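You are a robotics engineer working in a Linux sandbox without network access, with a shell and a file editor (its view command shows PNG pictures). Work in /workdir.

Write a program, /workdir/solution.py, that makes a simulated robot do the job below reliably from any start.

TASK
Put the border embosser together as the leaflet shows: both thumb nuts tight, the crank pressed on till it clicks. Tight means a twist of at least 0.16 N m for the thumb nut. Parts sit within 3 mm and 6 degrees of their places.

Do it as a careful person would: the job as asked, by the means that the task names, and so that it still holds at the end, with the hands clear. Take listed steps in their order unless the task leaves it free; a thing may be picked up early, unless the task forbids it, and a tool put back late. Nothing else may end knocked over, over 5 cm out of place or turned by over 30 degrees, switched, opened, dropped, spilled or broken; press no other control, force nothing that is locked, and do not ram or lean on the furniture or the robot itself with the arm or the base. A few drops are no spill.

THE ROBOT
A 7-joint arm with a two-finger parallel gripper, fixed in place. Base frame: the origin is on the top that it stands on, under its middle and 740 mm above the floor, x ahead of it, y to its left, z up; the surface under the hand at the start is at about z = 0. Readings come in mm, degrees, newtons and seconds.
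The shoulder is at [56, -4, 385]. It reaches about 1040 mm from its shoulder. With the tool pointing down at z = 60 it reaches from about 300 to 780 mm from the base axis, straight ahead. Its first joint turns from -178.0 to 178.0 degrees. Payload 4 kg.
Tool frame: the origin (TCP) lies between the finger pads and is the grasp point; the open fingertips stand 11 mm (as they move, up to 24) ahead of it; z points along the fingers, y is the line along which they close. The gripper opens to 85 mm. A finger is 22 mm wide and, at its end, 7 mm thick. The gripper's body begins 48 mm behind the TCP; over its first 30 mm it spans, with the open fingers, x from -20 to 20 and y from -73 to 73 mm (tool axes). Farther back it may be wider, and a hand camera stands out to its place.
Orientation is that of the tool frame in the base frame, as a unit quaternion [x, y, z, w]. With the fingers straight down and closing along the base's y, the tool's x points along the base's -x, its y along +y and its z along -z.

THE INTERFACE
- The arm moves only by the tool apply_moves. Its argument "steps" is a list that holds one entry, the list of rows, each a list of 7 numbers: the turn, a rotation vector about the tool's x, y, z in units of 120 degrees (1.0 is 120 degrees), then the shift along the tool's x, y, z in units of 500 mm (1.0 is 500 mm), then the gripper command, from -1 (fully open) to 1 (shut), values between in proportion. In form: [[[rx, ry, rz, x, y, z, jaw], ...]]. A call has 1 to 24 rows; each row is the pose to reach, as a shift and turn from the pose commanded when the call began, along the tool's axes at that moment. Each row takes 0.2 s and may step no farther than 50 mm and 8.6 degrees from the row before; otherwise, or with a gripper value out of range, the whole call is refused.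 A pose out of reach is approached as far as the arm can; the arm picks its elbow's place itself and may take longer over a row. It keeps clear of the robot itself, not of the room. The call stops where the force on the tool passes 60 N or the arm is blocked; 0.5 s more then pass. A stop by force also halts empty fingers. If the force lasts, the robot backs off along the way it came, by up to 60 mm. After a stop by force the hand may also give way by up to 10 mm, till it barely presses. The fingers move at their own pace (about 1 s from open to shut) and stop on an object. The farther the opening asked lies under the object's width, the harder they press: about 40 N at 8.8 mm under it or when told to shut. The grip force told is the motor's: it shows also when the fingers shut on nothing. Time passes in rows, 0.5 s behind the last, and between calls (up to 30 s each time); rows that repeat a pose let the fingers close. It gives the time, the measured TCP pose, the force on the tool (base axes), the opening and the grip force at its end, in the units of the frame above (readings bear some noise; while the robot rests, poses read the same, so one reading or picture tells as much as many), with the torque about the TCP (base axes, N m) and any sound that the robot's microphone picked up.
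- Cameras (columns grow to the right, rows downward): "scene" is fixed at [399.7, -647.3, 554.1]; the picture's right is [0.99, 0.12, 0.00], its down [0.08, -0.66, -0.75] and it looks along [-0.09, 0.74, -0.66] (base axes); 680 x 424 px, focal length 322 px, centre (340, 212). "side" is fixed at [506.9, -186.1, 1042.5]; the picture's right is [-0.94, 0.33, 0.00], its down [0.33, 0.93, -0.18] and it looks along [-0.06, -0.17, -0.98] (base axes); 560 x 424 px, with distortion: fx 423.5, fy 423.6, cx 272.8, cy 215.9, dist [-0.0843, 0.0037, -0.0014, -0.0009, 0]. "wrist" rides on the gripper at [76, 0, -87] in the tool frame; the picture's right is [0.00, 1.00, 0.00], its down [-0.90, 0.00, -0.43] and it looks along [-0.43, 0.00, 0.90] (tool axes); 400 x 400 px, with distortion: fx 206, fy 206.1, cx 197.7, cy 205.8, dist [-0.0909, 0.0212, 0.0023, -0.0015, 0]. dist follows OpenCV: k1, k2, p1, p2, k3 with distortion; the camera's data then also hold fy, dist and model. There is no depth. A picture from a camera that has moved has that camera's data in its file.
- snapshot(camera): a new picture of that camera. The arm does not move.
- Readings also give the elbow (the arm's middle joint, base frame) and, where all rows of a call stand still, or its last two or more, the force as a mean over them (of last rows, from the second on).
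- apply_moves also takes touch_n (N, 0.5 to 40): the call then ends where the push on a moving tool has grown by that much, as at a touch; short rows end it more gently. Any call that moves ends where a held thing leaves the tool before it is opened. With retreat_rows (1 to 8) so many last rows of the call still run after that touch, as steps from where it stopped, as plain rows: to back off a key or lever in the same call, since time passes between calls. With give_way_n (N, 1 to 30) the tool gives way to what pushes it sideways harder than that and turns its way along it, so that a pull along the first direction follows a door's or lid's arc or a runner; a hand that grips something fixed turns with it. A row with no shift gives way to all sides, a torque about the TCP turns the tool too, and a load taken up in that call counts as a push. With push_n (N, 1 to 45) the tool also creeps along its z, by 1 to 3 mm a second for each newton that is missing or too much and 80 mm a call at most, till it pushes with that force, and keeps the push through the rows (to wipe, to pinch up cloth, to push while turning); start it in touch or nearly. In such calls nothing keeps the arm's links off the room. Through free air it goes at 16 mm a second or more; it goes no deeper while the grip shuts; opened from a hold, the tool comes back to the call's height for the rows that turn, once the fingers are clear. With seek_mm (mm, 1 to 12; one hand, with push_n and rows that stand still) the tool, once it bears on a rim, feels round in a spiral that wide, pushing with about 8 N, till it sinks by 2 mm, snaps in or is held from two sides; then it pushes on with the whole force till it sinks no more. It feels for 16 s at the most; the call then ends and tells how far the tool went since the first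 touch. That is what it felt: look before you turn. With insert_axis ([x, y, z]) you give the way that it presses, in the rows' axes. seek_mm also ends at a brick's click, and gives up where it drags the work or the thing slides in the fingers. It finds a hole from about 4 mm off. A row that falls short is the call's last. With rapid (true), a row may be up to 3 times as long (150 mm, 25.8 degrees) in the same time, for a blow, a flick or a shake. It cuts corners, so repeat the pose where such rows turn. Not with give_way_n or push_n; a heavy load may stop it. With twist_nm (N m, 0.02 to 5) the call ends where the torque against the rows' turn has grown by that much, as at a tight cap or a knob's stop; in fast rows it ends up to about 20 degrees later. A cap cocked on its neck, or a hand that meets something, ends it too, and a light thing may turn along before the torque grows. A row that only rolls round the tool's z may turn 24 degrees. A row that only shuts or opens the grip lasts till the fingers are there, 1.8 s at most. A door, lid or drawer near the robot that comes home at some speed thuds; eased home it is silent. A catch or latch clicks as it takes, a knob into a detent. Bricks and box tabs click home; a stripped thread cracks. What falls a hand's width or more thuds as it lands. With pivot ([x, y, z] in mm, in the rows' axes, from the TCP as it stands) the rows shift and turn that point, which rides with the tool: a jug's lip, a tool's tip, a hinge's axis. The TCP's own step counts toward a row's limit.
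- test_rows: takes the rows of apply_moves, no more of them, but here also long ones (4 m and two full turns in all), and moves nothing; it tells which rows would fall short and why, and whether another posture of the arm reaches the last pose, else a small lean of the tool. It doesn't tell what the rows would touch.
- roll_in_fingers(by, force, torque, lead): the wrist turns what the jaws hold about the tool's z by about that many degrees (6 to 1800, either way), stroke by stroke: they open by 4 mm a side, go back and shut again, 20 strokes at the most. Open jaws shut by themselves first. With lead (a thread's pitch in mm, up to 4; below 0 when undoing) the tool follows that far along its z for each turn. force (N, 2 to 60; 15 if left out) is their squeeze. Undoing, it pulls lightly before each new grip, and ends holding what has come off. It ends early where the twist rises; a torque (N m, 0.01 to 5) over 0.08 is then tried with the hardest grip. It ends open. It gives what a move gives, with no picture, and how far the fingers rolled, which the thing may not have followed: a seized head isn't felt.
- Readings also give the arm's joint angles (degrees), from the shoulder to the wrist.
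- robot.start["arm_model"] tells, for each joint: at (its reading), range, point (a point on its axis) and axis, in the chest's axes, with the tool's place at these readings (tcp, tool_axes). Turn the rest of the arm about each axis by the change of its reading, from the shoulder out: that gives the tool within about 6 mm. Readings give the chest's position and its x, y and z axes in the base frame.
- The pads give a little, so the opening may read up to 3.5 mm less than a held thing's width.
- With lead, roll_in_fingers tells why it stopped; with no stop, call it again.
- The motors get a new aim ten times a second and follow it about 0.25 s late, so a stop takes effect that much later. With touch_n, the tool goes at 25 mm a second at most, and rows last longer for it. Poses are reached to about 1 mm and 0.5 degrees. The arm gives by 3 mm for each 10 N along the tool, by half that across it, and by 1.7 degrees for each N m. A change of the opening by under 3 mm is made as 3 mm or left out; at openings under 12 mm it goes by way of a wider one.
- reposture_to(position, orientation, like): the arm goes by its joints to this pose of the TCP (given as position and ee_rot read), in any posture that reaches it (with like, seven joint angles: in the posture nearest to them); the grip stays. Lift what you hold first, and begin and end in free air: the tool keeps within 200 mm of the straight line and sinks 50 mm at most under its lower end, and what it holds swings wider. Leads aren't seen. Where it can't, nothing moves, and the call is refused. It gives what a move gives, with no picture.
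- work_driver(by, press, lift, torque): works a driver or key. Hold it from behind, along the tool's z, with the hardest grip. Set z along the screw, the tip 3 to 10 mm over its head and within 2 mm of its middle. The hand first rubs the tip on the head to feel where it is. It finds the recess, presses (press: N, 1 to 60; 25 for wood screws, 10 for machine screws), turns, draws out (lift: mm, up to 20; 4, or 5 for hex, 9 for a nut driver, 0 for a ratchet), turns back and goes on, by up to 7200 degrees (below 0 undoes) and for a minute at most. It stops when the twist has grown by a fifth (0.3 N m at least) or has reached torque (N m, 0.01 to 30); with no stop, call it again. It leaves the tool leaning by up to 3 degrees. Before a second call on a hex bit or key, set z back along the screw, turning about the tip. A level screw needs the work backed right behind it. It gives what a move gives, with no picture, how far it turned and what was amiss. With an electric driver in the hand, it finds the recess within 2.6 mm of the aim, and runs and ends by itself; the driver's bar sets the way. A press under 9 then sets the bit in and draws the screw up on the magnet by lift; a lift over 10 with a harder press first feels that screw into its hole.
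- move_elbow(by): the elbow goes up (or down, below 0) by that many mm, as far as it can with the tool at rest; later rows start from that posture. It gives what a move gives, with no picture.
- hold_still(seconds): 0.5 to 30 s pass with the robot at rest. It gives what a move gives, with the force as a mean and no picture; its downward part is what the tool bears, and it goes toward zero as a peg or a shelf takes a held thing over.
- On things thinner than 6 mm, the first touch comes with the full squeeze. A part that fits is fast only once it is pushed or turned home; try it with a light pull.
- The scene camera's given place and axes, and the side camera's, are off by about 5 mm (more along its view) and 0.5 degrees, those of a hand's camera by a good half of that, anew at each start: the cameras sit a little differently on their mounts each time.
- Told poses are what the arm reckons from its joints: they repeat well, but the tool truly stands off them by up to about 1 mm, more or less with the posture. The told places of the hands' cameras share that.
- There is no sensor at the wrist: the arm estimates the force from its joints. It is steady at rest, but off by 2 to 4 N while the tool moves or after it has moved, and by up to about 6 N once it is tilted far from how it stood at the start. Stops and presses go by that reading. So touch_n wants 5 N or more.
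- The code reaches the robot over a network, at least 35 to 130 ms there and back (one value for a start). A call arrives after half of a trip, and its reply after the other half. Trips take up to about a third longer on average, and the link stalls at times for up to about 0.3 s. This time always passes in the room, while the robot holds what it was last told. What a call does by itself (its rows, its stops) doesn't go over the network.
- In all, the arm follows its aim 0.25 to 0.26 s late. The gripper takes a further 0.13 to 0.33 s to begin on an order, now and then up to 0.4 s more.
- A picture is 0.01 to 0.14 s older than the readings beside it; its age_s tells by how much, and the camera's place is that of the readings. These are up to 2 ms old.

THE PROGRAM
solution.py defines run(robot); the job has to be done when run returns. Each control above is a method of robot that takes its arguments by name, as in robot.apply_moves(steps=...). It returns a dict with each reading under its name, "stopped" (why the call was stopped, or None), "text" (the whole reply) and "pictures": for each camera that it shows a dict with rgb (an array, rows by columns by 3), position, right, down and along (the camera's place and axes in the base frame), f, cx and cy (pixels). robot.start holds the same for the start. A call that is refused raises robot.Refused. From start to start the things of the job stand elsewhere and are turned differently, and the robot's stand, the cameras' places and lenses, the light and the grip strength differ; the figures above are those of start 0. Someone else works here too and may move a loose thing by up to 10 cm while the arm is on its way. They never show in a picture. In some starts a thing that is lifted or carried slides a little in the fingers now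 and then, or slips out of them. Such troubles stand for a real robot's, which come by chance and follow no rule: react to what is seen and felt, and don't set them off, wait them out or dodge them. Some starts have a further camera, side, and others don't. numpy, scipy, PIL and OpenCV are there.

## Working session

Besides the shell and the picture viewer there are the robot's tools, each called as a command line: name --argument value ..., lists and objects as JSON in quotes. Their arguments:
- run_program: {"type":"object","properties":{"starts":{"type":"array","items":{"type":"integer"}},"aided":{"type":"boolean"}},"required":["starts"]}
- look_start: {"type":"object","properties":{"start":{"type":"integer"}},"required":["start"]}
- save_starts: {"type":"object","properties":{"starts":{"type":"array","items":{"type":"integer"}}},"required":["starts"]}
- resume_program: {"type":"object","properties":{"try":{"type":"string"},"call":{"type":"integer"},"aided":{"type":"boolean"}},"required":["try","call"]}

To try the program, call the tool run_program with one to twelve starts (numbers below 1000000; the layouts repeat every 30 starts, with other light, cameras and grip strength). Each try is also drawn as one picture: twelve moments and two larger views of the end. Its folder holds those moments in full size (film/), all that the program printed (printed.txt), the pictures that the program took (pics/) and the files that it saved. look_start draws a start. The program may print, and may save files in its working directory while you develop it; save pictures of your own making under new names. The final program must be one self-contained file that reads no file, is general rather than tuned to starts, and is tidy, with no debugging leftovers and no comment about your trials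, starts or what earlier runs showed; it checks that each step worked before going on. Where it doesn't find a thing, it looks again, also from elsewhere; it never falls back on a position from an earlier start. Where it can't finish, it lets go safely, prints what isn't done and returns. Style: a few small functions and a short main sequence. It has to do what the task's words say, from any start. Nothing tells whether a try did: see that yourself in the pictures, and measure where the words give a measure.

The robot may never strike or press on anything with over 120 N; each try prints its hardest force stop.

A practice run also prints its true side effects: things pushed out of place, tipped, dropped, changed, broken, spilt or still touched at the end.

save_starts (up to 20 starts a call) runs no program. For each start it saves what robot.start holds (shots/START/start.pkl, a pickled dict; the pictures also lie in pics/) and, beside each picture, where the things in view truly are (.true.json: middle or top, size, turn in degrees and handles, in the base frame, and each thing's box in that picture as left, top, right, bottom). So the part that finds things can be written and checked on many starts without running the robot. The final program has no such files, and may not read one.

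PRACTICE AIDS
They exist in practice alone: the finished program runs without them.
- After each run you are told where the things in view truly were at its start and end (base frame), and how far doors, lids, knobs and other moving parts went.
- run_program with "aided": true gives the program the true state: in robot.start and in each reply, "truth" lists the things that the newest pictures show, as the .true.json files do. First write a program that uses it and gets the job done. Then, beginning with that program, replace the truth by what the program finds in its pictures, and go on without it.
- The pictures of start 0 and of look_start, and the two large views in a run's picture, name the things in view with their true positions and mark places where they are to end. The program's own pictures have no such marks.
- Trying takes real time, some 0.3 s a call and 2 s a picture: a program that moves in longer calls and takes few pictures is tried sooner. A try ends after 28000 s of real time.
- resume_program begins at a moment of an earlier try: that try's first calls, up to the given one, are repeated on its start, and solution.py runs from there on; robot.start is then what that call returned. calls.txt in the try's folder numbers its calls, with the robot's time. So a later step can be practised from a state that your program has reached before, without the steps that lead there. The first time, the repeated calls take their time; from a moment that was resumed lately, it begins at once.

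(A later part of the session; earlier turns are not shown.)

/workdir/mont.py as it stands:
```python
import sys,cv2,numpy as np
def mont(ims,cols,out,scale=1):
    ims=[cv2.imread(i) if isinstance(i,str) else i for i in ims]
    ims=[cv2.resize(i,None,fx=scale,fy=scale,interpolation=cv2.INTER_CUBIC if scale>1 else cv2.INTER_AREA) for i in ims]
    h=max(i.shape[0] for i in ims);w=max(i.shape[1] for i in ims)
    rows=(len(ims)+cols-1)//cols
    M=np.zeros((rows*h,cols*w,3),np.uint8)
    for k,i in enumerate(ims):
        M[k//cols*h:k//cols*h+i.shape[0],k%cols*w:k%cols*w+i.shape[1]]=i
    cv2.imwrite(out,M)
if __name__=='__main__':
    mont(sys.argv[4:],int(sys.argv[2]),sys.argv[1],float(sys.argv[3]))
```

```bash
cd /workdir && cat src/g_table.py src/h_plan.py
```

```text
# ---------------------------------------------------------------- what is on the table

def find_kit(views):
    """Rough poses of the board with the base and the plate on it, the likeliest first."""
    for view in views:
        view.expect([])
    places = []
    for point in spots(views, "teal", np.eye(4), np.arange(-300, 1000, 8), np.arange(-900, 900, 8), [24], 4, 4):
        turns = [pose((*point[:2], MAT_TOP), (0, 0, yaw)) for yaw in range(0, 360, 15)]
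        places.append(narrow_down(LAID_OUT, views, search(LAID_OUT, views, turns, grid(100, 10))[0], (30, 12)))
    return search(LAID_OUT, views, places, np.zeros((1, 3))) if places else []


class Table:
    """The things found so far, and where they are."""

    def __init__(self, frame):
        self.board, self.blocks, self.base = (Thing(shape, frame) for shape in (BOARD, BLOCKS, BASE))
        self.leaflet = Thing(LEAFLET_ROOM, frame)
        self.room = [Thing(BACK_WALL, frame), Thing(ROBOT, np.eye(4))]
        self.fitted, self.loose = {}, [Thing(PLATE, frame @ HOLDERS[0].place)]

    @property
    def parts(self):
        return [*self.fitted.values(), *self.loose]

    @property
    def park(self):
        """A tool pose high over the kit."""
        out = (self.board.middle - SHOULDER) * (1, 1, 0)
        return downward(SHOULDER + unit(out) * np.clip(np.linalg.norm(out), 400, 560) - 45 * UP)

    def things(self, but=None):
        return [each for each in (self.board, self.blocks, self.base, self.leaflet, *self.room, *self.parts) if each is not but]

    def show(self, views, but=None):
        """Tells the views what else they hold."""
        for view in views:
            view.expect(self.things(but))

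    def nearest_views(self, views, point, but=None):
        """Up to three views that show the point, the nearest first."""
        showing = [view for view in views if view.at(view.clear, view.project(point))
                   and not any(each.hides(point[None], view.pose[:3, 3])[0] for each in self.things(but))]
        return sorted(showing, key=lambda view: np.linalg.norm(view.pose[:3, 3] - point))[:3]

    def missing(self, kind):
        return STOCK[kind] - sum(each.shape is kind for each in self.parts)

    def mat_colour(self, views):
        points = apply(self.board.pose, BOARD.patches[:, :3])
        return np.median(np.vstack([view.at(view.image, pixels)[view.at(view.clear, pixels) > 0]
                                    for view in views for pixels in [view.project(points)]]), axis=0)

    def find_board(self, views):
        self.show(views, self.blocks)
        place = refine(BLOCKS, views, narrow_down(BLOCKS, views, self.board.pose, (30, 4), (6, 1)), LEVEL)
        self.board.pose = self.blocks.pose = place

    def find_leaflet(self, views):
        self.show(views, self.leaflet)
        lean = shift(z=-MAT_TOP) @ spin(x=63.2)
        place = narrow_down(LEAFLET, views, self.board.pose @ shift(y=150) @ lean, (100, 24), (40, 12), (12, 3))
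        self.leaflet = Thing(LEAFLET, refine(LEAFLET, views, place, LEVEL))

    def find_base(self, views):
        """Measures the base anew, with all that is fitted to it; tells whether the views show it."""
        self.show(views, self.base)
        place = refine(BASE, views, self.base.pose, LEVEL + np.eye(6) / 2, (3, 2, 1.5))
        if rate(BASE, views, place) < 0.3:
            place = refine(BASE, views, narrow_down(BASE, views, place, (110, 40), (30, 12), (8, 3)), LEVEL)
        self.base.share = rate(BASE, views, place)
        if self.base.share > 0.2:
            self.base.pose = levelled(place, MAT_TOP)
            for number, part in self.fitted.items():
                part.pose = self.base.pose @ SEATS[number].place
        return self.base.share > 0.2

    def floors(self, kind, point):
        """The heights at which a part near this point may lie."""
        heights = Relief([self.board, self.blocks, self.base, *self.fitted.values()], point, 1, count=int(2 * kind.radius) + 20).heights
        levels, counts = np.unique(np.round(heights[4:-4, 4:-4] * 2) / 2, return_counts=True)
        levels = levels[counts > 60].tolist()
        return levels + [MAT_TOP / 2] * (0 in levels and MAT_TOP in levels)

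    def fit(self, kind, views, point, guesses=()):
        """The likeliest pose of such a part with its paint near the point."""
        floors = self.floors(kind, point)
        places = search(kind, views, [shift(*point[:2]) @ rest for rest in kind.rests], grid(40 if kind is PLATE else 18, 2, floors))
        upright = next(place for place in places if tilt_of(place) < 1)
        fits = [refine(kind, views, place, FREE) for place in (*guesses, *places[:5])]
        standing = [upright] + [levelled(place, min(floors, key=lambda height: abs(height - place[2, 3])))
                                for place in fits if tilt_of(place) < 12][:2]
        fits += [refine(kind, views, place, LEVEL) for place in standing]
        parts = [Thing(kind, place, rate(kind, views, place)) for place in fits]
        return max(parts, key=lambda each: each.share + 0.06 * (tilt_of(each.pose) < 0.7))

    def candidates(self, kind, views):
        """What may be further parts of a kind, the likeliest first."""
        self.show(views)
        parts = []
        for point in spots(views, kind.paint, self.board.pose, np.arange(-560, 560, 3), np.arange(-240, 340, 3),
                           (16, 28, 52, 84), 8 if kind is PLATE else 1.7, self.missing(kind) + 6):
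            near = self.nearest_views(views, point)
            if near:
                parts.append(self.fit(kind, near, point))
        return sorted((each for each in parts if each.share > 0.12), key=lambda each: -each.share)

    def is_new(self, part):
        return all(np.linalg.norm(part.middle - each.middle) > 13 for each in self.parts)

    def review(self, part, views):
        """Fits a loose part anew, or forgets it; tells whether it is there."""
        self.show(views, part)
        found = self.fit(part.shape, views, apply(part.pose, part.shape.mark), [part.pose])
        part.pose, part.share = found.pose, found.share
        self.loose.remove(part)
        if part.share > 0.22 and self.is_new(part):
            self.loose.append(part)
        return part in self.loose

    def is_gone(self, part, views):
        """Whether the views show the part's place well, and little of the part in it."""
        views = self.nearest_views(views, part.middle, part)
        if not views:
            return False
        self.show(views, part)
        place = refine(part.shape, views, part.pose, LEVEL + np.eye(6), (2, 1.5))
        found, shown, _ = sum(view.rate(part.shape, place) for view in views)
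        return shown > 800 and found < 0.12 * shown

    def sits(self, part, place, views, play=0.0):
        """Whether the part is at this place, or above it by no more than play."""
        self.show(views, part)
        kind, seated = part.shape, Thing(part.shape, place)
        starts = [shift(z=lift) @ place for lift in np.arange(0, play + 1, 3)]
        fits = [refine(kind, views, start, LEVEL * 0.1 + FREE, (3, 2, 1.5)) for start in starts]
        part.share, part.pose = max(((rate(kind, views, each), each) for each in fits), key=lambda each: each[0])
        off = part.middle - seated.middle
        return part.share > 0.22 and np.linalg.norm(off[:2]) < 2.5 and -2.5 < off[2] < 2.5 + play

    def free_spots(self, part):
        """Level poses on the mat with room all round, within easy reach."""
        points = apply(self.board.pose, lattice(range(-300, 301, 10), range(-160, 61, 10), [0]))
        others = np.vstack([apply(each.pose, each.shape.points)
                            for each in (self.blocks, self.base, *self.loose) if each is not part])
        room = cKDTree(others[:, :2]).query(points[:, :2])[0]
        worth = (np.minimum(room, 60) - abs(np.linalg.norm((points - SHOULDER)[:, :2], axis=1) - 470) / 12
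                 - np.linalg.norm(points - part.middle, axis=1) / 40)
        out = []
        for k in np.argsort(-worth):
            if len(out) < 3 and room[k] > part.shape.radius + 8 and all(np.linalg.norm(points[k] - each) > 60 for each in out):
                out.append(points[k])
        return [pose(point, (0, 0, heading(point - SHOULDER))) for point in out]


def find_held(kind, view, tool, held):
    """Where a part lies in the fingers (tool axes), given where it lay; it may have slid down."""
    stiffness = np.diag((1.5, 2, 0.7, 10, 1.5, 10)) @ np.kron(np.eye(2), tool[:3, :3].T)
    slid = search(kind, [view], [tool @ held], lattice([0], [0], np.arange(-12, 4, 1.0)))[0]
    places = [refine(kind, [view], place, stiffness, (2.5, 2, 1.5)) for place in (tool @ held, slid)]
    shares = [rate(kind, [view], place) + bonus for place, bonus in zip(places, (0.03, 0))]
    return inverse(tool) @ places[np.argmax(shares)]


# ---------------------------------------------------------------- how to take a part

Goal = collections.namedtuple("Goal", "seat host cost")
Stance = collections.namedtuple("Stance", "cost turn gap goal")
Plan = collections.namedtuple("Plan", "cost width grip pick put")
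MARGINS = ((4, 7, 0), (2, 4.5, 0.7), (1, 2.5, 2))  # room beside the hand, gap at each pad, cost


@functools.cache
def grips(kind, holds):
    """Ways to hold a part: pitch, width, tool poses in the part's axes that differ by a shift, and their costs."""
    out = []
    for pitch in sorted(range(-168, 169, 7), key=abs):
        for x, low, high, width, turn in kind.holds[:holds]:
            tool = spin(y=180 + pitch)
            tips = lattice(range(-12, 13, 2), [0], np.arange(low - 10.5, high + 11, 1 if high - low < 20 else 2))
            line = (lattice([0], [0], steps(low, high, 0.5)) - tips[:, None]) @ tool[:3, :3]
            on_pad = (abs(line[..., 0]) < 10) & (line[..., 2] < -0.3) & (line[..., 2] > -36)
            length = on_pad.mean(1) * (high - low)
            aside, deep = (abs((line * on_pad[..., None]).sum(1))[:, ::2] / np.maximum(on_pad.sum(1), 1)[:, None]).T
            costs = abs(pitch) / 15 + 3 * (1 - np.minimum(length / min(22, high - low), 1)) + aside / 4 + deep / 100
            keep = length > min(9, 0.55 * (high - low))
            out.append((pitch, width, np.array([shift(x) @ spin(z=turn) @ shift(*tip) @ tool @ shift(z=-tip_depth(width))
                                                for tip in tips[keep]]), costs[keep]))
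    return out


class Site:
    """A part at a pose among the other things: where it is taken or where it is put."""

    def __init__(self, kind, place, others, flips, goal=None):
        self.place, self.goal = place, goal
        self.things, self.reliefs = [*others, Thing(kind, place)], {}
        level = 0 if kind.period or tilt_of(place) < 3 else heading(place[2, :2])
        self.turns = [spin(z=level + yaw) @ flip for yaw in range(0, 360, kind.period or 15) for flip in flips]

    def relief(self, margin):
        if margin not in self.reliefs:
            self.reliefs[margin] = Relief(self.things, self.place[:3, 3], margin)
        return self.reliefs[margin]

    def stances(self, width, tools):
        """For each of the grips, the cheapest way to stand the hand there."""
        best = [Stance(np.inf, None, None, None)] * len(tools)
        for cost, turn in sorted(self.within_reach(tools[len(tools) // 2]), key=lambda each: each[0]):
            placed = self.place @ turn @ tools
            for margin, gap, extra in MARGINS:
                open_to = [k for k, each in enumerate(best) if each.cost > cost + extra]
                hand = hand_points(width + 2 * gap) + (0, 0, tip_depth(width) - tip_depth(width + 2 * gap))
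                points = hand @ placed[0, :3, :3].T + placed[open_to, None, :3, 3]
                for k in np.compress(self.relief(margin).clearance(points) > 1.2, open_to):
                    best[k] = Stance(cost + extra, turn, gap, self.goal)
        return best

    def within_reach(self, grip):
        for turn in self.turns:
            tool = self.place @ turn @ grip
            lean = 180 - tilt_of(tool)
            if lean < 58 and abs(tool[2, 1]) < 0.5 and all(reachable(shift(z=lift) @ tool) for lift in (0, 50, 110)):
                yield (lean / 45) ** 2 + 3 * abs(tool[2, 1]) + (roll_of(tool) / 130) ** 2, turn


def best_plan(options, here, targets, steepest, jitter):
    """The cheapest grip that suits both the part's place and one of the targets."""
    best = Plan(np.inf, *[None] * 4)
    for pitch, width, tools, costs in options:
        if abs(pitch) > steepest or abs(pitch) / 15 > best.cost:
            break
        picks = here.stances(width, tools)
        usable = [k for k, pick in enumerate(picks) if costs[k] + pick.cost < best.cost]
        for target in targets if usable else ():
            luck = jitter() + target.goal.cost
            for k, put in zip(usable, target.stances(width, tools[usable])):
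                cost = costs[k] + picks[k].cost + put.cost + luck
                if cost < best.cost:
                    best = Plan(cost, width, tools[k], picks[k], put)
    return best if best.grip is not None else None


def halfway_goals(table, part):
    """Places to put a part down for a new grip: upright ones, and ones where it lies."""
    kind, spots_ = part.shape, [inverse(table.board.pose) @ each for each in table.free_spots(part)]
    turns = [spin(z=yaw) for yaw in range(0, kind.period or 1, 45)]
    upright = ([seat for seat in HOLDERS if seat.kind is kind]
               or [Seat(kind, spot @ turn) for spot in spots_ for turn in turns])
    roll = 0 if not kind.period else heading(-part.pose[2, :2] * (1, -1)) if 45 < tilt_of(part.pose) < 135 else 90
    tilt = 100 if tilt_of(part.pose) > 135 else 90
    lying = [Seat(kind, spot @ shift(z=1.5) @ kind.resting(spin(z=yaw) @ spin(y=tilt) @ spin(z=roll)))
             for spot in spots_[:2] for yaw in (90, -90, 125, -125)]
    return ([Goal(seat, table.board, (kind is CRANK) * abs(heading(seat.place[:3, 0])) / 150) for seat in upright],
            [Goal(seat, table.board, 0) for seat in lying])


def plan_move(table, part, seat, jitter):
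    """How to take a part and where to put it: in its seat if one grip will do, else halfway there."""
    kind, others = part.shape, table.things(part)
    here = Site(kind, part.pose, others, kind.flips)
    direct = [Goal(seat, table.base, 0)] if seat else []
    for goals, holds, steepest in zip((direct, *halfway_goals(table, part)), (2, None, None), (22, 180, 180)):
        targets = [Site(kind, goal.host.pose @ goal.seat.place, others, [np.eye(4)], goal) for goal in goals]
        plan = best_plan(grips(kind, holds), here, targets, steepest, jitter) if targets else None
        if plan:
            return plan
    return None


def vantage(table, point, spots_, load, start):
    """Tool poses, turned alike, that have the point at these places in tool axes and in plain view."""
    relief = Relief(table.things(), point, 15, 4, 250)
    across = np.cross(unit((point - SHOULDER) * (1, 1, 0)), UP)
    marks = point + grid(8, 8)
    options = []
    for lean, roll in itertools.product((0, 15, -15, 30, 45), range(-120, 121, 30)):
        turn = spin(*across * lean) @ shift(*-point) @ downward(point, roll)
        tools = [shift(*point) @ turn @ shift(*-np.array(spot)) for spot in spots_]
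        lifts = [max(0, 12 - relief.clearance(apply(tool, load)), CRUISE - apply(tool, load)[:, 2].min()) for tool in tools]
        tools = [shift(z=lift) @ tool for lift, tool in zip(lifts, tools)]
        if all(map(reachable, tools)):
            hidden = np.mean([np.any([each.hides(marks, apply(tool, EYE)) for each in table.things()
                                      if np.linalg.norm(each.middle - point) > 12], axis=0) for tool in tools])
            options.append((abs(lean) / 15 + max(lifts) / 30 + 6 * hidden + abs(roll - roll_of(start)) / 120 + abs(roll) / 200, tools))
    return min(options, key=lambda each: each[0])[1] if options else []
```

```bash
cd /workdir && cat src/i_work.py src/j_job.py hooks.py dev.py build.sh
```

```text
# ---------------------------------------------------------------- looking and handling

FAR, NEAR = [(-50, 0, 190)], [(-20, -45, 110), (-20, 45, 110)]  # where a thing is kept, in tool axes, to look at it


class Worker:
    """The arm with its wrist camera, and what it knows of the table."""

    def __init__(self, robot):
        self.robot, self.arm = robot, Arm(robot)
        self.camera = Camera(robot.start["pictures"]["wrist"], self.arm.pose[:3, 3])
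        self.table, self.chance = None, np.random.default_rng(0)

    def look(self):
        self.arm.settle()
        return View(self.robot.snapshot(camera="wrist")["pictures"]["wrist"], self.camera, self.arm.pose, self.arm.opening)

    def travel(self, goal, part=None, held=None):
        """Goes over all things to the goal, or to as far above it as they require."""
        arm = self.arm
        load = hand_points(round(max(arm.jaws, arm.opening)))
        if part:
            load = np.vstack([load, apply(held, part.shape.points)])
        relief = Relief(self.table.things(part), self.table.board.middle, 15, 4, 500)
        for last_try in (False, True):
            way = way_over(relief, arm.pose, goal, load, CARRY if part else CRUISE)
            rows = between(arm.pose, way[0]) + [way[0]] + thinned(way, 45) + [way[-1]]
            if not arm.flipped and arm.can_follow(rows):
                break
            if last_try:
                raise Failed("a place is out of reach")
            arm.recentre(self.table.park)
        if not arm.follow(rows):
            raise Failed("the arm was stopped on its way")

    def look_at(self, point, spots_):
        self.arm.jaws = OPEN
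        tools = vantage(self.table, point, spots_, hand_points(OPEN), self.arm.pose)
        views = []
        for tool in sorted(tools, key=lambda each: distance(each, self.arm.pose)):
            self.travel(tool)
            views.append(self.look())
        return views

    def find_table(self):
        """Finds the kit in the start's pictures, or else in new ones, and checks it from above."""
        views = [View(each, Camera(each, each["position"])) for each in self.robot.start["pictures"].values()]
        over = self.arm.pose[:3, 3] * (1, 1, 0) + 380 * UP
        for roll in (0, 120, -120, None):
            for frame in find_kit(views)[:2]:
                self.table = Table(frame)
                self.arm.recentre(self.table.park)
                view = self.look()
                self.table.show([view], self.table.base)
                self.table = Table(narrow_down(BASE, [view], frame, (50, 12), (12, 4)))
                self.camera.gains = MAT_COLOUR / self.table.mat_colour([view])
                if self.table.find_base([self.look()]):
                    return
            if roll is not None:
                self.arm.recentre(downward(over, roll))
                views = [self.look()]
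        raise Failed("the kit was not found")

    def learn_camera(self):
        """Looks at the base from four sides to learn how the wrist camera sits and sees colours."""
        base, views = self.table.base.pose, []
        for roll, pitch, place in ((-100, 0, (-60, -25, 117)), (0, 12, (0, 0, 150)), (0, 0, (0, -70, 117)), (100, 0, (60, -25, 117))):
            self.travel(downward(apply(base, place), roll) @ spin(y=pitch))
            views.append(self.look())
        self.table = Table(calibrate(self.camera, views, base))
        self.camera.gains = MAT_COLOUR / self.table.mat_colour(views)

    def survey(self):
        """Pictures of the whole board and the table round it, each time from a little elsewhere."""
        points = lattice((-120, 90), range(-360, 361, 180), [0])[:, [1, 0, 2]][[0, 1, 2, 3, 4, 9, 8, 7, 6, 5]]
        points[:, :2] += self.chance.uniform(-30, 30, 2)
        return [view for point in apply(self.table.board.pose, points) for view in self.look_at(point, FAR)]

    def take_stock(self):
        """Forgets the parts that are gone and looks for all that are missing."""
        table, views = self.table, self.survey()
        if table.leaflet.shape is LEAFLET_ROOM:
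            table.find_leaflet(views)
            table.find_board(views)
        table.find_base(table.nearest_views(views, table.base.middle, table.base) or views)
        table.loose = [part for part in table.loose if not table.is_gone(part, views)]
        doubtful = []
        for kind in STOCK:
            for part in table.candidates(kind, views) if table.missing(kind) else ():
                if table.missing(kind) and table.is_new(part):
                    (table.loose if part.share > 0.42 else doubtful).append(part)
        tried = []
        for part in sorted(doubtful, key=lambda each: -each.share):
            if table.missing(part.shape) and table.is_new(part) and all(
                    np.linalg.norm(part.middle - middle) > 13 or kind is not part.shape for kind, middle in tried):
                tried.append((part.shape, part.middle))
                table.loose.append(part)
                self.inspect(part)

    def inspect(self, part):
        """Measures a loose part and its neighbours from close by; tells whether it is there."""
        views = self.look_at(part.middle, NEAR)
        for other in list(self.table.loose):
            if other is not part and np.linalg.norm(other.middle - part.middle) < 45 + other.shape.radius:
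                if len(self.table.nearest_views(views, other.middle, other)) == 2:
                    self.table.review(other, views)
        return self.table.review(part, views)

    def locate(self, kind):
        """A loose part of this kind, measured from close by."""
        for _ in range(4):
            for part in sorted(self.table.loose, key=lambda each: tilt_of(each.pose) / 100 - each.share):
                if part.shape is kind and part in self.table.loose and self.inspect(part):
                    return part
            self.take_stock()
        raise Failed(f"no {kind.name} was found")

    def pick(self, part, plan):
        """Grips the part; returns its pose in tool axes."""
        arm, kind = self.arm, part.shape
        part.pose = part.pose @ plan.pick.turn
        self.travel(part.pose @ plan.grip)
        view = self.look()
        if self.table.is_gone(part, [view]):
            raise Failed(f"the {kind.name} is no longer there")
        part.pose = refine(kind, [view], part.pose, LEVEL + np.eye(6) * 2, (2, 1.5))
        tool = part.pose @ plan.grip
        arm.jaws = plan.width + 2 * plan.pick.gap
        arm.follow([shift(z=arm.pose[2, 3] - tool[2, 3]) @ tool] * 3)
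        arm.follow(between(arm.pose, tool, 10) + [tool], touch_n=8)
        if distance(arm.pose, tool) > 2.5:
            raise Failed(f"the fingers met something above the {kind.name}")
        arm.grip(plan.width - 9)
        if abs(arm.opening - plan.width + 0.7) > 2.5:
            raise Failed(f"the fingers did not close on the {kind.name}")
        held = inverse(plan.grip)
        return shift(*(inverse(arm.pose) @ part.pose - held)[:3, 3] * (1, 0, 1)) @ held

    def put(self, part, held, stance):
        """Carries the held part to the stance's goal and lowers it home."""
        arm, (seat, host, _) = self.arm, stance.goal
        aim = lambda: host.pose @ seat.place @ stance.turn @ inverse(held)
        aside = shift(*host.pose[:3, 0] * seat.aside)
        hover = aside @ shift(z=seat.depth + 8 + 25 * bool(seat.aside))
        self.travel(hover @ aim(), part, held)
        for _ in range(3):
            if not arm.follow(between(arm.pose, hover @ aim(), 10), touch_n=8) or not arm.holding:
                raise Failed(f"the {part.shape.name} did not get to its place")
            view = self.look()
            self.table.show([view], part)
            held = find_held(part.shape, view, arm.pose, held)
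            part.pose = arm.pose @ held
            if host is self.table.base:
                self.table.find_base([view])
            if self.lower(aim(), seat, aside):
                part.pose = arm.pose @ held
                return
            arm.move(shift(z=seat.depth + 4) @ aim(), 8)
        raise Failed(f"the {part.shape.name} did not go in")

    def lower(self, tool, seat, aside):
        """Lowers the tool till it touches, and feels for the hole if that is too early; tells whether it got there."""
        arm, mouth = self.arm, shift(z=seat.depth + 4) @ tool
        above = lambda: arm.pose[2, 3] - tool[2, 3]
        rows = between(arm.pose, aside @ mouth, 6) + [aside @ mouth, mouth, mouth] + between(mouth, shift(z=-3) @ tool, 4)
        arm.follow(rows, touch_n=7)
        if seat.depth and above() > 2 and arm.holding:
            arm.follow([arm.pose] * 3, push_n=12, seek_mm=4, insert_axis=(-arm.pose[2, :3]).tolist())
        return arm.holding and above() < 2 + seat.play + 6 * (not seat.depth)

    def let_go(self, opening):
        """Opens the fingers where they are and draws them straight up."""
        arm = self.arm
        arm.grip(max(opening, arm.opening))
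        arm.move(shift(z=max(45, 125 - arm.pose[2, 3])) @ arm.pose, 12)
        arm.jaws = OPEN

    def move_part(self, part, plan):
        """Takes the part to the plan's goal; if it will not go there, it is put back."""
        gap = plan.pick.gap
        try:
            held = self.pick(part, plan)
            source = self.arm.pose
            try:
                self.arm.rise(12, 6)
                self.put(part, held, plan.put)
                gap = plan.put.gap
            except Failed:
                if self.arm.holding:
                    self.travel(source, part, held)
                    self.arm.move(source, 6, touch_n=7)
                part.pose = self.arm.pose @ held
                raise
        finally:
            self.let_go(plan.width + 2 * gap)

    def confirm(self, part, place, play=0):
        """Looks whether the part sits at this place on the base; fitted parts that are gone are struck off."""
        table = self.table
        views = self.look_at(apply(table.base.pose @ place, part.shape.middle), NEAR)
        table.find_base(views)
        table.fitted = {number: each for number, each in table.fitted.items() if each is part or not table.is_gone(each, views)}
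        return table.sits(part, table.base.pose @ place, views, play)


# ---------------------------------------------------------------- the job

def fill_seat(worker, number):
    """Brings a part into this seat, by way of other places where it needs a new grip."""
    table, seat = worker.table, SEATS[number]
    trouble = None
    for _ in range(10):
        try:
            part = worker.locate(seat.kind)
            plan = plan_move(table, part, seat, lambda: worker.chance.uniform(0, 1.5) if trouble else 0)
            if not plan:
                raise Failed(f"there is no way to take the {seat.kind.name}")
            worker.move_part(part, plan)
            if plan.put.goal.seat is seat and worker.confirm(part, seat.place, seat.play):
                part.pose = table.base.pose @ seat.place
                table.loose.remove(part)
                table.fitted[number] = part
                return
        except Failed as error:
            trouble = error
    raise Failed(f"the {seat.kind.name} is not in its place ({trouble})")


def twist_stroke(arm, centre):
    """Grips the nut, turns it till it stops or the wrist is at its end, and lets go. Returns the twist reached."""
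    def at(roll):
        return downward(centre - UP * PITCH * (130 - roll) / 360, roll)
    arm.jaws = 38
    arm.follow([downward(centre, roll) for roll in np.linspace(roll_of(arm.pose), 130, 14)] + [at(130)], twist_nm=5)
    arm.grip(19)
    if abs(arm.opening - 27.5) > 2.5:
        raise Failed("the thumb nut is not on its stud")
    arm.follow([at(roll) for roll in np.linspace(130, -130, 15)[1:]], twist_nm=0.4)
    arm.settle()
    loaded = arm.reply["moment"][2]
    arm.grip(38)
    return loaded - arm.reply["moment"][2]


def tighten(worker, number):
    table, arm = worker.table, worker.arm
    nut, home = table.fitted[number], shift(SEATS[number].place[0, 3], 0, NUT_HOME)
    for _ in range(3):
        centre = apply(table.base.pose @ home, (0, 0, 4.5 + tip_depth(28)))
        worker.travel(downward(centre))
        arm.jaws = 38
        try:
            arm.move(downward(centre), 10, touch_n=8)
            tight = any(twist_stroke(arm, centre) > 0.22 for _ in range(14))
        finally:
            worker.let_go(38)
        if worker.confirm(nut, home) and tight:
            return
    raise Failed("a thumb nut is not tight")


def press_crank(worker, number):
    pass


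def run(robot):
    worker = Worker(robot)
    try:
        worker.find_table()
        worker.learn_camera()
        worker.take_stock()
        for number, seat in enumerate(SEATS):
            fill_seat(worker, number)
            if seat.kind is NUT:
                tighten(worker, number)
        press_crank(worker, len(SEATS) - 1)
    except (Failed, robot.Refused) as error:
        print("Not done:", error)


# ================= development hooks
import builtins,pickle,time,traceback,os
np.set_printoptions(precision=1,suppress=True,linewidth=220)
def log(*a): builtins.print(*a,file=open('log.txt','a'))
class G: calls=0; truth=[]; w=None; t=0; pics=0; last=None
NAMES={n:v for n,v in list(globals().items()) if isinstance(v,Shape)}
def nm(shape): return next(n for n,v in NAMES.items() if v is shape)
class Spy:
    def __init__(s,r): s.r=r; s.start=r.start; s.Refused=r.Refused
    def __getattr__(s,n):
        def f(**k):
            G.calls+=1
            try: r=getattr(s.r,n)(**k)
            except s.Refused as e: log(f'  #{G.calls} REFUSED',n,e); raise
            G.t=r.get('time_s',G.t)
            if n=='snapshot': G.truth=r.get('truth',[])
            ex={a:b for a,b in r.items() if a not in ('time_s','position','ee_rot','wrist_force','moment','opening','finger_force','joint angles','elbow','chest position','chest axes','text','pictures','truth','stopped','mean force') and 'joints allow' not in a and 'stopped in' not in a}
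            if n=='test_rows':
                if 'every row' not in r['text']: log(f'  #{G.calls} test:',r['text'][:200].replace('\n',' '))
            elif n!='snapshot' and (ex or n=='reposture_to' or r.get('stopped') and 'as much as was asked' not in r['stopped']): log(f'  #{G.calls}',n,{a:b for a,b in k.items() if a in('touch_n','push_n','twist_nm')},(r.get('stopped') or '')[:90],ex,'F',r.get('wrist_force'))
            return r
        return f
def tru(part):
    key={'BRASS':'brass','RUBBER':'rubber'}.get(nm(part.shape),nm(part.shape).lower())
    c=[t for t in G.truth if key in t['name']]
    if not c: return ''
    t=min(c,key=lambda t:np.linalg.norm(t['centre']-part.middle)); return f" [err {part.middle-t['centre']} t{t['tilt']}]"
def desc(p): return f"{nm(p.shape)} {apply(inverse(G.w.table.base.pose),p.middle)} t{tilt_of(p.pose):.0f} s{p.share:.2f}"+tru(p)
def state():
    w=G.w; t=w.table; f=lambda x:(nm(x.shape),x.pose,x.share)
    return dict(mount=w.camera.mount,gains=w.camera.gains,jaws=w.arm.jaws,calls=G.calls,table=t and dict(board=f(t.board),blocks=f(t.blocks),base=f(t.base),leaflet=f(t.leaflet),loose=[f(p) for p in t.loose],fitted={k:f(p) for k,p in t.fitted.items()}))
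def restore(d):
    f=lambda x:Thing(NAMES[x[0]],x[1],x[2]); d=d['table']; t=Table(d['board'][1])
    t.board,t.blocks,t.base,t.leaflet=(f(d[k]) for k in('board','blocks','base','leaflet')); t.loose=[f(x) for x in d['loose']]; t.fitted={k:f(x) for k,x in d['fitted'].items()}; return t
def hook(owner,name,after=None,before=None):
    old=owner[name] if isinstance(owner,dict) else getattr(owner,name)
    def new(*a,**k):
        if before: before(*a,**k)
        try: r=old(*a,**k)
        except Failed as e:
            if not getattr(e,'seen',0): log(f'  #{G.calls} FAILED in {name}: {e}; pos',G.w.arm.pose[:3,3],'op',G.w.arm.opening); e.seen=1
            raise
        if after: after(r,*a,**k)
        return r
    if isinstance(owner,dict): owner[name]=new
    else: setattr(owner,name,new)
def saw(v,w):
    v.n=G.calls; pickle.dump(dict(pic={**v.picture,'rgb':cv2.imencode('.png',v.picture['rgb'])[1]},pose=w.arm.pose,opening=w.arm.opening,truth=G.truth,state=state()),open(f'v{G.calls:04d}.pk','wb'))
def mark(tag):
    def f(w,n=''): pickle.dump(state(),open(f's{G.calls:04d}.pk','wb')); log(f'#{G.calls} t{G.t:.0f} cpu{time.process_time():.0f} == {tag} {n}')
    return f
def planned(pl,table,part,seat,j):
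    if not pl: return log('  no plan')
    g=pl.put.goal; log(f"  plan {'seat' if g.host is table.base else 'stage %s t%.0f'%(g.seat.place[:3,3],tilt_of(g.seat.place))} cost {pl.cost:.1f} w{pl.width} tip {apply(pl.grip,(0,0,tip_depth(pl.width)))} lean {180-tilt_of(part.pose@pl.pick.turn@pl.grip):.0f}/{180-tilt_of(g.seat.place@pl.put.turn@pl.grip):.0f} gaps {pl.pick.gap}/{pl.put.gap}")
gl=globals()
hook(Worker,'look',saw)
for n in ('travel','put','move_part','locate','find_table'): hook(Worker,n)
hook(Worker,'learn_camera',lambda r,w:log('  base',w.table.base.pose[:3,3],'%.1f'%heading(w.table.base.pose[:3,0]),'mount',w.camera.mount[:3,3],turn_of(w.camera.mount),'gains',w.camera.gains.round(2).tolist()))
hook(Worker,'take_stock',lambda r,w:log('  stock:',*[desc(p).split(' [err')[0]+';' for p in w.table.loose],'MISSING',[k.name for k in STOCK if w.table.missing(k)],'leaflet',(inverse(w.table.board.pose)@w.table.leaflet.pose)[:3,3]),mark('stock'))
hook(Table,'review',lambda r,t,p,v:log(f'  #{G.calls} review',desc(p),'' if r else 'REJECTED'))
hook(Table,'is_gone',lambda r,t,p,v:r and log(f'  #{G.calls} GONE',desc(p)))
hook(Table,'sits',lambda r,t,p,place,v,play=0:log(f'  #{G.calls} sits',r,p.middle-apply(place,p.shape.middle),'s%.2f'%p.share,tru(Thing(p.shape,place)),'base %.2f'%t.base.share))
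hook(Worker,'pick',lambda r,w,p,pl:log(f'  #{G.calls} picked off',(r-inverse(pl.grip))[:3,3],'op',w.arm.opening,w.arm.reply['finger_force']))
hook(gl,'find_held',lambda r,k,v,tool,h:log(f'  #{G.calls} held change',(r-h)[:3,3],'%.1f'%turn_of(r@inverse(h))[1],tru(Thing(k,tool@r))))
hook(Worker,'lower',lambda r,w,tool,seat,aside:log(f'  #{G.calls} lower',r,w.arm.pose[:3,3]-tool[:3,3]))
hook(gl,'plan_move',planned)
hook(gl,'twist_stroke',lambda r,arm,*a:log(f'  #{G.calls} stroke twist {r:.2f} roll {roll_of(arm.pose):.0f}'))
for n in ('fill_seat','tighten','press_crank'): hook(gl,n,None,mark(n))
_init=Worker.__init__
def init(s,robot): _init(s,robot); G.w=s
Worker.__init__=init
def print(*a): log(*a); builtins.print(*a)
_run=run
def run(robot):
    try: _run(Spy(robot))
    except Exception: log(traceback.format_exc())
    log(f'#{G.calls} t{G.t:.0f} cpu{time.process_time():.0f} end')
import pickle,glob,os,time,sys
from mont import mont
for _f in sorted(glob.glob('/workdir/src/[a-w]_*.py')): exec(compile(open(_f).read(),_f,'exec'))
np.set_printoptions(precision=2,suppress=True,linewidth=200)
def load(f): return pickle.load(open(f,'rb'))
def mkview(f,cam):
    d=load(f); return View(d['pic'],cam,d['pose'],d['opening'])
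def setup(run):
    T=load(run+'/all.tru'); pl=[t for t in T if t['name']=='bridge plate'][0]
    base=pose([*pl['centre'][:2],8],[0,0,pl['yaw']])@shift(y=102)
    d=load(run+'/cal1.pkl'); cam=Camera(d['pic'],d['pose'][:3,3])
    base=calibrate(cam,[mkview(f'{run}/cal{k}.pkl',cam) for k in range(3)],base)
    return T,cam,base
def crop(view,shape,place,size=250,half=None,text='',extra=()):
    _,q,_,_=view.lines(shape,place); c=(q.min(0)+q.max(0))/2; h=half or max(np.ptp(q,axis=0).max()*.7,12); sc=size/2/h
    im=cv2.warpAffine(view.picture['rgb'][...,::-1],np.array([[sc,0,-sc*(c[0]-h)],[0,sc,-sc*(c[1]-h)]]),(size,size),flags=cv2.INTER_CUBIC)
    for u,ok in zip((q-c+h)*sc,view.at(view.clear,q)): cv2.circle(im,tuple(np.round(u).astype(int)),1,(0,255,0) if ok else (0,0,255),-1)
    for i,l in enumerate(text.split('\n')): cv2.putText(im,l,(2,12+13*i),0,.42,(0,255,255))
    return im
RUNS=sorted(glob.glob('/workdir/runs/00[89]_*'))
SH={'bush':BUSH,'nut':NUT,'brass':BRASS,'rubber':RUBBER,'guide':GUIDE,'sleeve':SLEEVE,'plate':PLATE,'crank':CRANK}
def kind_of(t):
    k=[s for s in SH if s in t['name']]; return k[0] if k else None
def setup2(run):
    f=run+'/setup.pk'
    if os.path.exists(f): return load(f)
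    T,cam,base=setup(run); cam2=Camera(*(lambda d:(d['pic'],d['pose'][:3,3]))(load(run+'/cal1.pkl')))
    m0=cam2.mount; V=[mkview(g,cam2) for g in sorted(glob.glob(run+'/cal*.pkl')+glob.glob(run+'/hi*.pkl')+glob.glob(run+'/lo*.pkl'))]
    base=calibrate(cam2,V,base); pickle.dump((T,cam2.mount,base),open(f,'wb')); return T,cam2.mount,base
def rig(run):
    T,m,base=setup2(run); d=load(run+'/cal1.pkl'); cam=Camera(d['pic'],d['pose'][:3,3]); cam.mount=m; return T,cam,base
NAMES={n:v for n,v in list(globals().items()) if isinstance(v,Shape)}
def nm(shape): return next(n for n,v in NAMES.items() if v is shape)
def restore(d):
    f=lambda x:Thing(NAMES[x[0]],x[1],x[2]); d=d['table']; t=Table(d['board'][1])
    t.board,t.blocks,t.base,t.leaflet=(f(d[k]) for k in('board','blocks','base','leaflet')); t.loose=[f(x) for x in d['loose']]; t.fitted={k:f(x) for k,x in d['fitted'].items()}; return t
def vload(f,cam=None):
    d=load(f); pic={**d['pic'],'rgb':cv2.imdecode(d['pic']['rgb'],1)}
    if cam is None: cam=Camera(pic,d['pose'][:3,3]); cam.mount=d['state']['mount']; cam.gains=d['state']['gains']
    v=View(pic,cam,d['pose'],d['opening']); v.d=d; v.tool=d['pose']; v.n=int(f[-7:-3]); return v
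def views_of(run,a=0,b=99999): return [vload(f) for f in sorted(glob.glob(run+'/v*.pk')) if a<=int(f[-7:-3])<=b]
def sheet(V,cols=4,size=400,things=None,out='v/a.png'):
    ims=[]
    for v in V:
        im=cv2.resize(v.picture['rgb'][...,::-1],(size,size),interpolation=cv2.INTER_CUBIC)
        for t in (things or []):
            if apply(inverse(v.pose),t.middle)[2]>20:
                for q in v.lines(t.shape,t.pose)[1]: cv2.circle(im,tuple(np.round((q+.5)*size/400).astype(int)),0,(0,255,0),-1)
        cv2.putText(im,str(v.n),(3,14),0,.5,(0,255,255)); ims.append(im)
    ims+=[ims[0]*0]*(-len(ims)%cols); cv2.imwrite(out,np.vstack([np.hstack(ims[k:k+cols]) for k in range(0,len(ims),cols)]))
#!/bin/bash
cat "$@" > solution.py
```

View /workdir/start0/pics/000_scene.png

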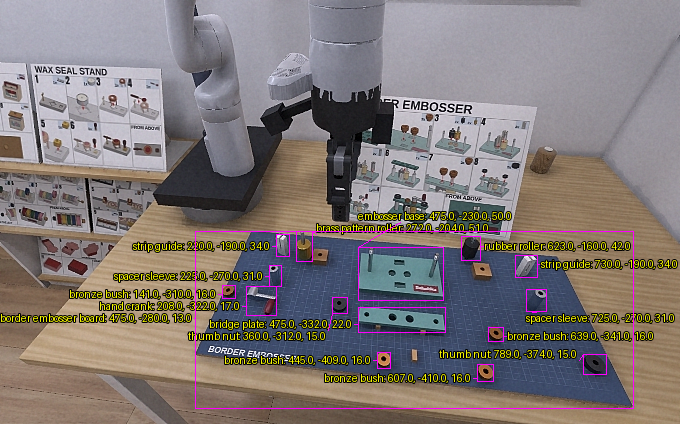

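```bash
cd /workdir && ls runs | tail -8; ls runs/018_start22 | grep -v '^v0' | tr '\n' ' '; tail -60 runs/018_start22/log.txt | cut -c1-200; cat ed.py d19.py
```

```text
014_start52
015_start52
016_start2
016_start27
017_start0
017_start22
018_start0
018_start22
calls.txt film film.png log.txt pics printed.txt s0022.pk s0127.pk s0159.pk s0192.pk s0224.pk s0256.pk s0288.pk s0320.pk s0352.pk s0384.pk s0417.pk s0450.pk s0483.pk s0515.pk solution.py   #568 stroke twist 0.05 roll 114
  #571 apply_moves {'twist_nm': 0.4} stopped in row 3: the torque grew by the amount asked; the commanded pose is now the measu {} F [1.0, 0.5, 0.0]
  #573 stroke twist -0.05 roll 85
  #576 apply_moves {'twist_nm': 0.4} stopped in row 3: the torque grew by the amount asked; the commanded pose is now the measu {} F [0.3, 0.0, 2.1]
  #578 stroke twist -0.15 roll 97
  #583 stroke twist 0.16 roll -129
  #586 apply_moves {'twist_nm': 0.4} stopped in row 4: the torque grew by the amount asked; the commanded pose is now the measu {} F [-0.2, 1.4, 0.4]
  #588 stroke twist -0.09 roll 78
  #598 sits True [-0.3 -0.6 -0. ] s0.36  [err [-0.   0.1  0.4] t0] base 0.40
  #606 stroke twist -0.07 roll -130
  #609 apply_moves {'twist_nm': 0.4} stopped in row 2: the torque grew by the amount asked; the commanded pose is now the measu {} F [0.6, 0.1, 1.1]
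  #611 stroke twist -0.08 roll 120
  #616 stroke twist -0.10 roll -130
  #621 stroke twist 0.19 roll -130
  #624 apply_moves {'twist_nm': 0.4} stopped in row 2: the torque grew by the amount asked; the commanded pose is now the measu {} F [0.6, -0.3, 2.5]
  #626 stroke twist -0.20 roll 118
  #629 apply_moves {'twist_nm': 0.4} stopped in row 2: the torque grew by the amount asked; the commanded pose is now the measu {} F [0.2, 0.0, 1.0]
  #631 stroke twist -0.04 roll 119
  #634 apply_moves {'twist_nm': 0.4} stopped in row 2: the torque grew by the amount asked; the commanded pose is now the measu {} F [0.3, 0.7, 0.6]
  #636 stroke twist -0.13 roll 120
  #639 apply_moves {'twist_nm': 0.4} stopped in row 3: the torque grew by the amount asked; the commanded pose is now the measu {} F [0.3, 0.9, 1.2]
  #641 stroke twist -0.10 roll 97
  #644 apply_moves {'twist_nm': 0.4} stopped in row 2: the torque grew by the amount asked; the commanded pose is now the measu {} F [-1.2, 0.9, 0.7]
  #646 stroke twist -0.14 roll 112
  #649 apply_moves {'twist_nm': 0.4} stopped in row 3: the torque grew by the amount asked; the commanded pose is now the measu {} F [0.5, 2.2, 0.6]
  #651 stroke twist -0.06 roll 88
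  #656 stroke twist 0.16 roll -130
  #661 stroke twist 0.10 roll -130
  #666 stroke twist 0.02 roll -130
  #669 apply_moves {'twist_nm': 0.4} stopped in row 2: the torque grew by the amount asked; the commanded pose is now the measu {} F [1.1, 0.9, 0.7]
  #671 stroke twist -0.14 roll 122
  #681 GONE PLATE [ 0.   0.  66.5] t1 s0.25 [err [-0.4  0.5  0.4] t0]
  #681 sits True [ 0.3 -0.4  0.4] s0.23  [err [0.5 0.6 0.4] t0] base 0.45
  #687 apply_moves {'twist_nm': 0.4} stopped in row 4: the torque grew by the amount asked; the commanded pose is now the measu {} F [-0.1, -1.8, 3.0]
  #689 stroke twist -0.09 roll 79
  #694 stroke twist 0.16 roll -130
  #699 stroke twist -0.04 roll -130
  #704 stroke twist -0.01 roll -130
  #709 stroke twist 0.10 roll -130
  #714 stroke twist 0.08 roll -130
  #717 apply_moves {'twist_nm': 0.4} stopped in row 4: the torque grew by the amount asked; the commanded pose is now the measu {} F [0.0, 2.4, 0.6]
  #719 stroke twist -0.15 roll 81
  #722 apply_moves {'twist_nm': 0.4} stopped in row 3: the torque grew by the amount asked; the commanded pose is now the measu {} F [0.3, -0.4, 0.7]
  #724 stroke twist -0.10 roll 97
  #727 apply_moves {'twist_nm': 0.4} stopped in row 2: the torque grew by the amount asked; the commanded pose is now the measu {} F [-1.4, -0.5, 0.2]
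  #729 stroke twist -0.04 roll 120
  #732 apply_moves {'twist_nm': 0.4} stopped in row 2: the torque grew by the amount asked; the commanded pose is now the measu {} F [1.6, 0.5, 1.4]
  #734 stroke twist -0.18 roll 122
  #739 stroke twist 0.04 roll -130
  #742 apply_moves {'twist_nm': 0.4} stopped in row 7: the torque grew by the amount asked; the commanded pose is now the measu {} F [0.4, 0.0, 1.5]
  #744 stroke twist 0.06 roll 26
  #747 apply_moves {'twist_nm': 0.4} stopped in row 2: the torque grew by the amount asked; the commanded pose is now the measu {} F [1.3, 0.7, 1.0]
  #749 stroke twist -0.06 roll 119
  #754 stroke twist -0.01 roll -130
  #764 GONE RUBBER [-15.3  -0.2  42.3] t3 s0.45 [err [ 0.2 -0.3 -0.7] t0]
  #764 GONE BRASS [15.3  0.2 51.3] t3 s0.37 [err [-0.2 -0.4 -0.7] t0]
  #764 sits True [ 0.   0.9 -0.4] s0.42  [err [-0.  -0.6  0.4] t0] base 0.55
  #764 FAILED in tighten: a thumb nut is not tight; pos [459.1 -30.7 195.8] op 85.2
Not done: a thumb nut is not tight
#764 t1161 cpu80 end
def sub(p,*pairs):
    s=open(p).read()
    for a,b in zip(pairs[::2],pairs[1::2]):
        assert a in s,(p,a); s=s.replace(a,b)
    open(p,'w').write(s)
# replay reviews / sits from a run's logs with the present code
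from dev import *
import re
for run in sys.argv[1:]:
  files=sorted(glob.glob(run+'/v*.pk')); idx={int(f[-7:-3]):k for k,f in enumerate(files)}; o=[]
  for l in open(run+'/log.txt'):
    m=re.match(r'\s+#(\d+) (review (\w+) \[([^\]]*)\] t(\d+) s(\S+)|sits \w+ \[[^\]]*\] s(\S+))',l)
    if not m or int(m[1])>int(os.environ.get('TO',9999)): continue
    k=idx[int(m[1])]; V=[vload(f) for f in files[k-1:k+1]]; W=restore(V[1].d['state']); T=V[0].d['truth']+V[1].d['truth']
    if m[3]:
        K=NAMES[m[3]]; c=apply(W.base.pose,np.array(m[4].split(),float)); P=[p for p in W.loose if p.shape is K]
        if not P: continue
        p=min(P,key=lambda p:np.linalg.norm(p.middle-c)); W.review(p,V); s=f"{m[1]} {m[3]} t{m[5]}>{tilt_of(p.pose):.0f} {m[6]}>{p.share:.2f}"
        t=[t for t in T if kind_of(t) and SH[kind_of(t)] is K]
        if t: t=min(t,key=lambda t:np.linalg.norm(t['centre']-p.middle)); s+=f" e{np.linalg.norm(t['centre']-p.middle):.1f} T{t['tilt']}"
        o.append(s)
    else:
        n=len(W.fitted); 
        P=[p for p in W.loose if p.shape is SEATS[n].kind]; p=min(P,key=lambda p:np.linalg.norm(p.middle-W.base.middle))
        W.find_base(V); r=W.sits(p,W.base.pose@SEATS[n].place,V,SEATS[n].play); g=[]
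        for q in W.fitted.values():
            vs=W.nearest_views(V,q.middle,q)
            if vs: W.show(vs,q); f,s,h=sum(v.rate(q.shape,refine(q.shape,vs,q.pose,LEVEL+np.eye(6),(2,1.5))) for v in vs); g+=[f"{nm(q.shape)[:2]}{f/s:.2f}"]*int(s>800)
        o.append(f"{m[1]} SITS {nm(p.shape)} {r} {m[7]}>{p.share:.2f} ({' '.join(g)})")
  print(run,' | '.join(o))
```

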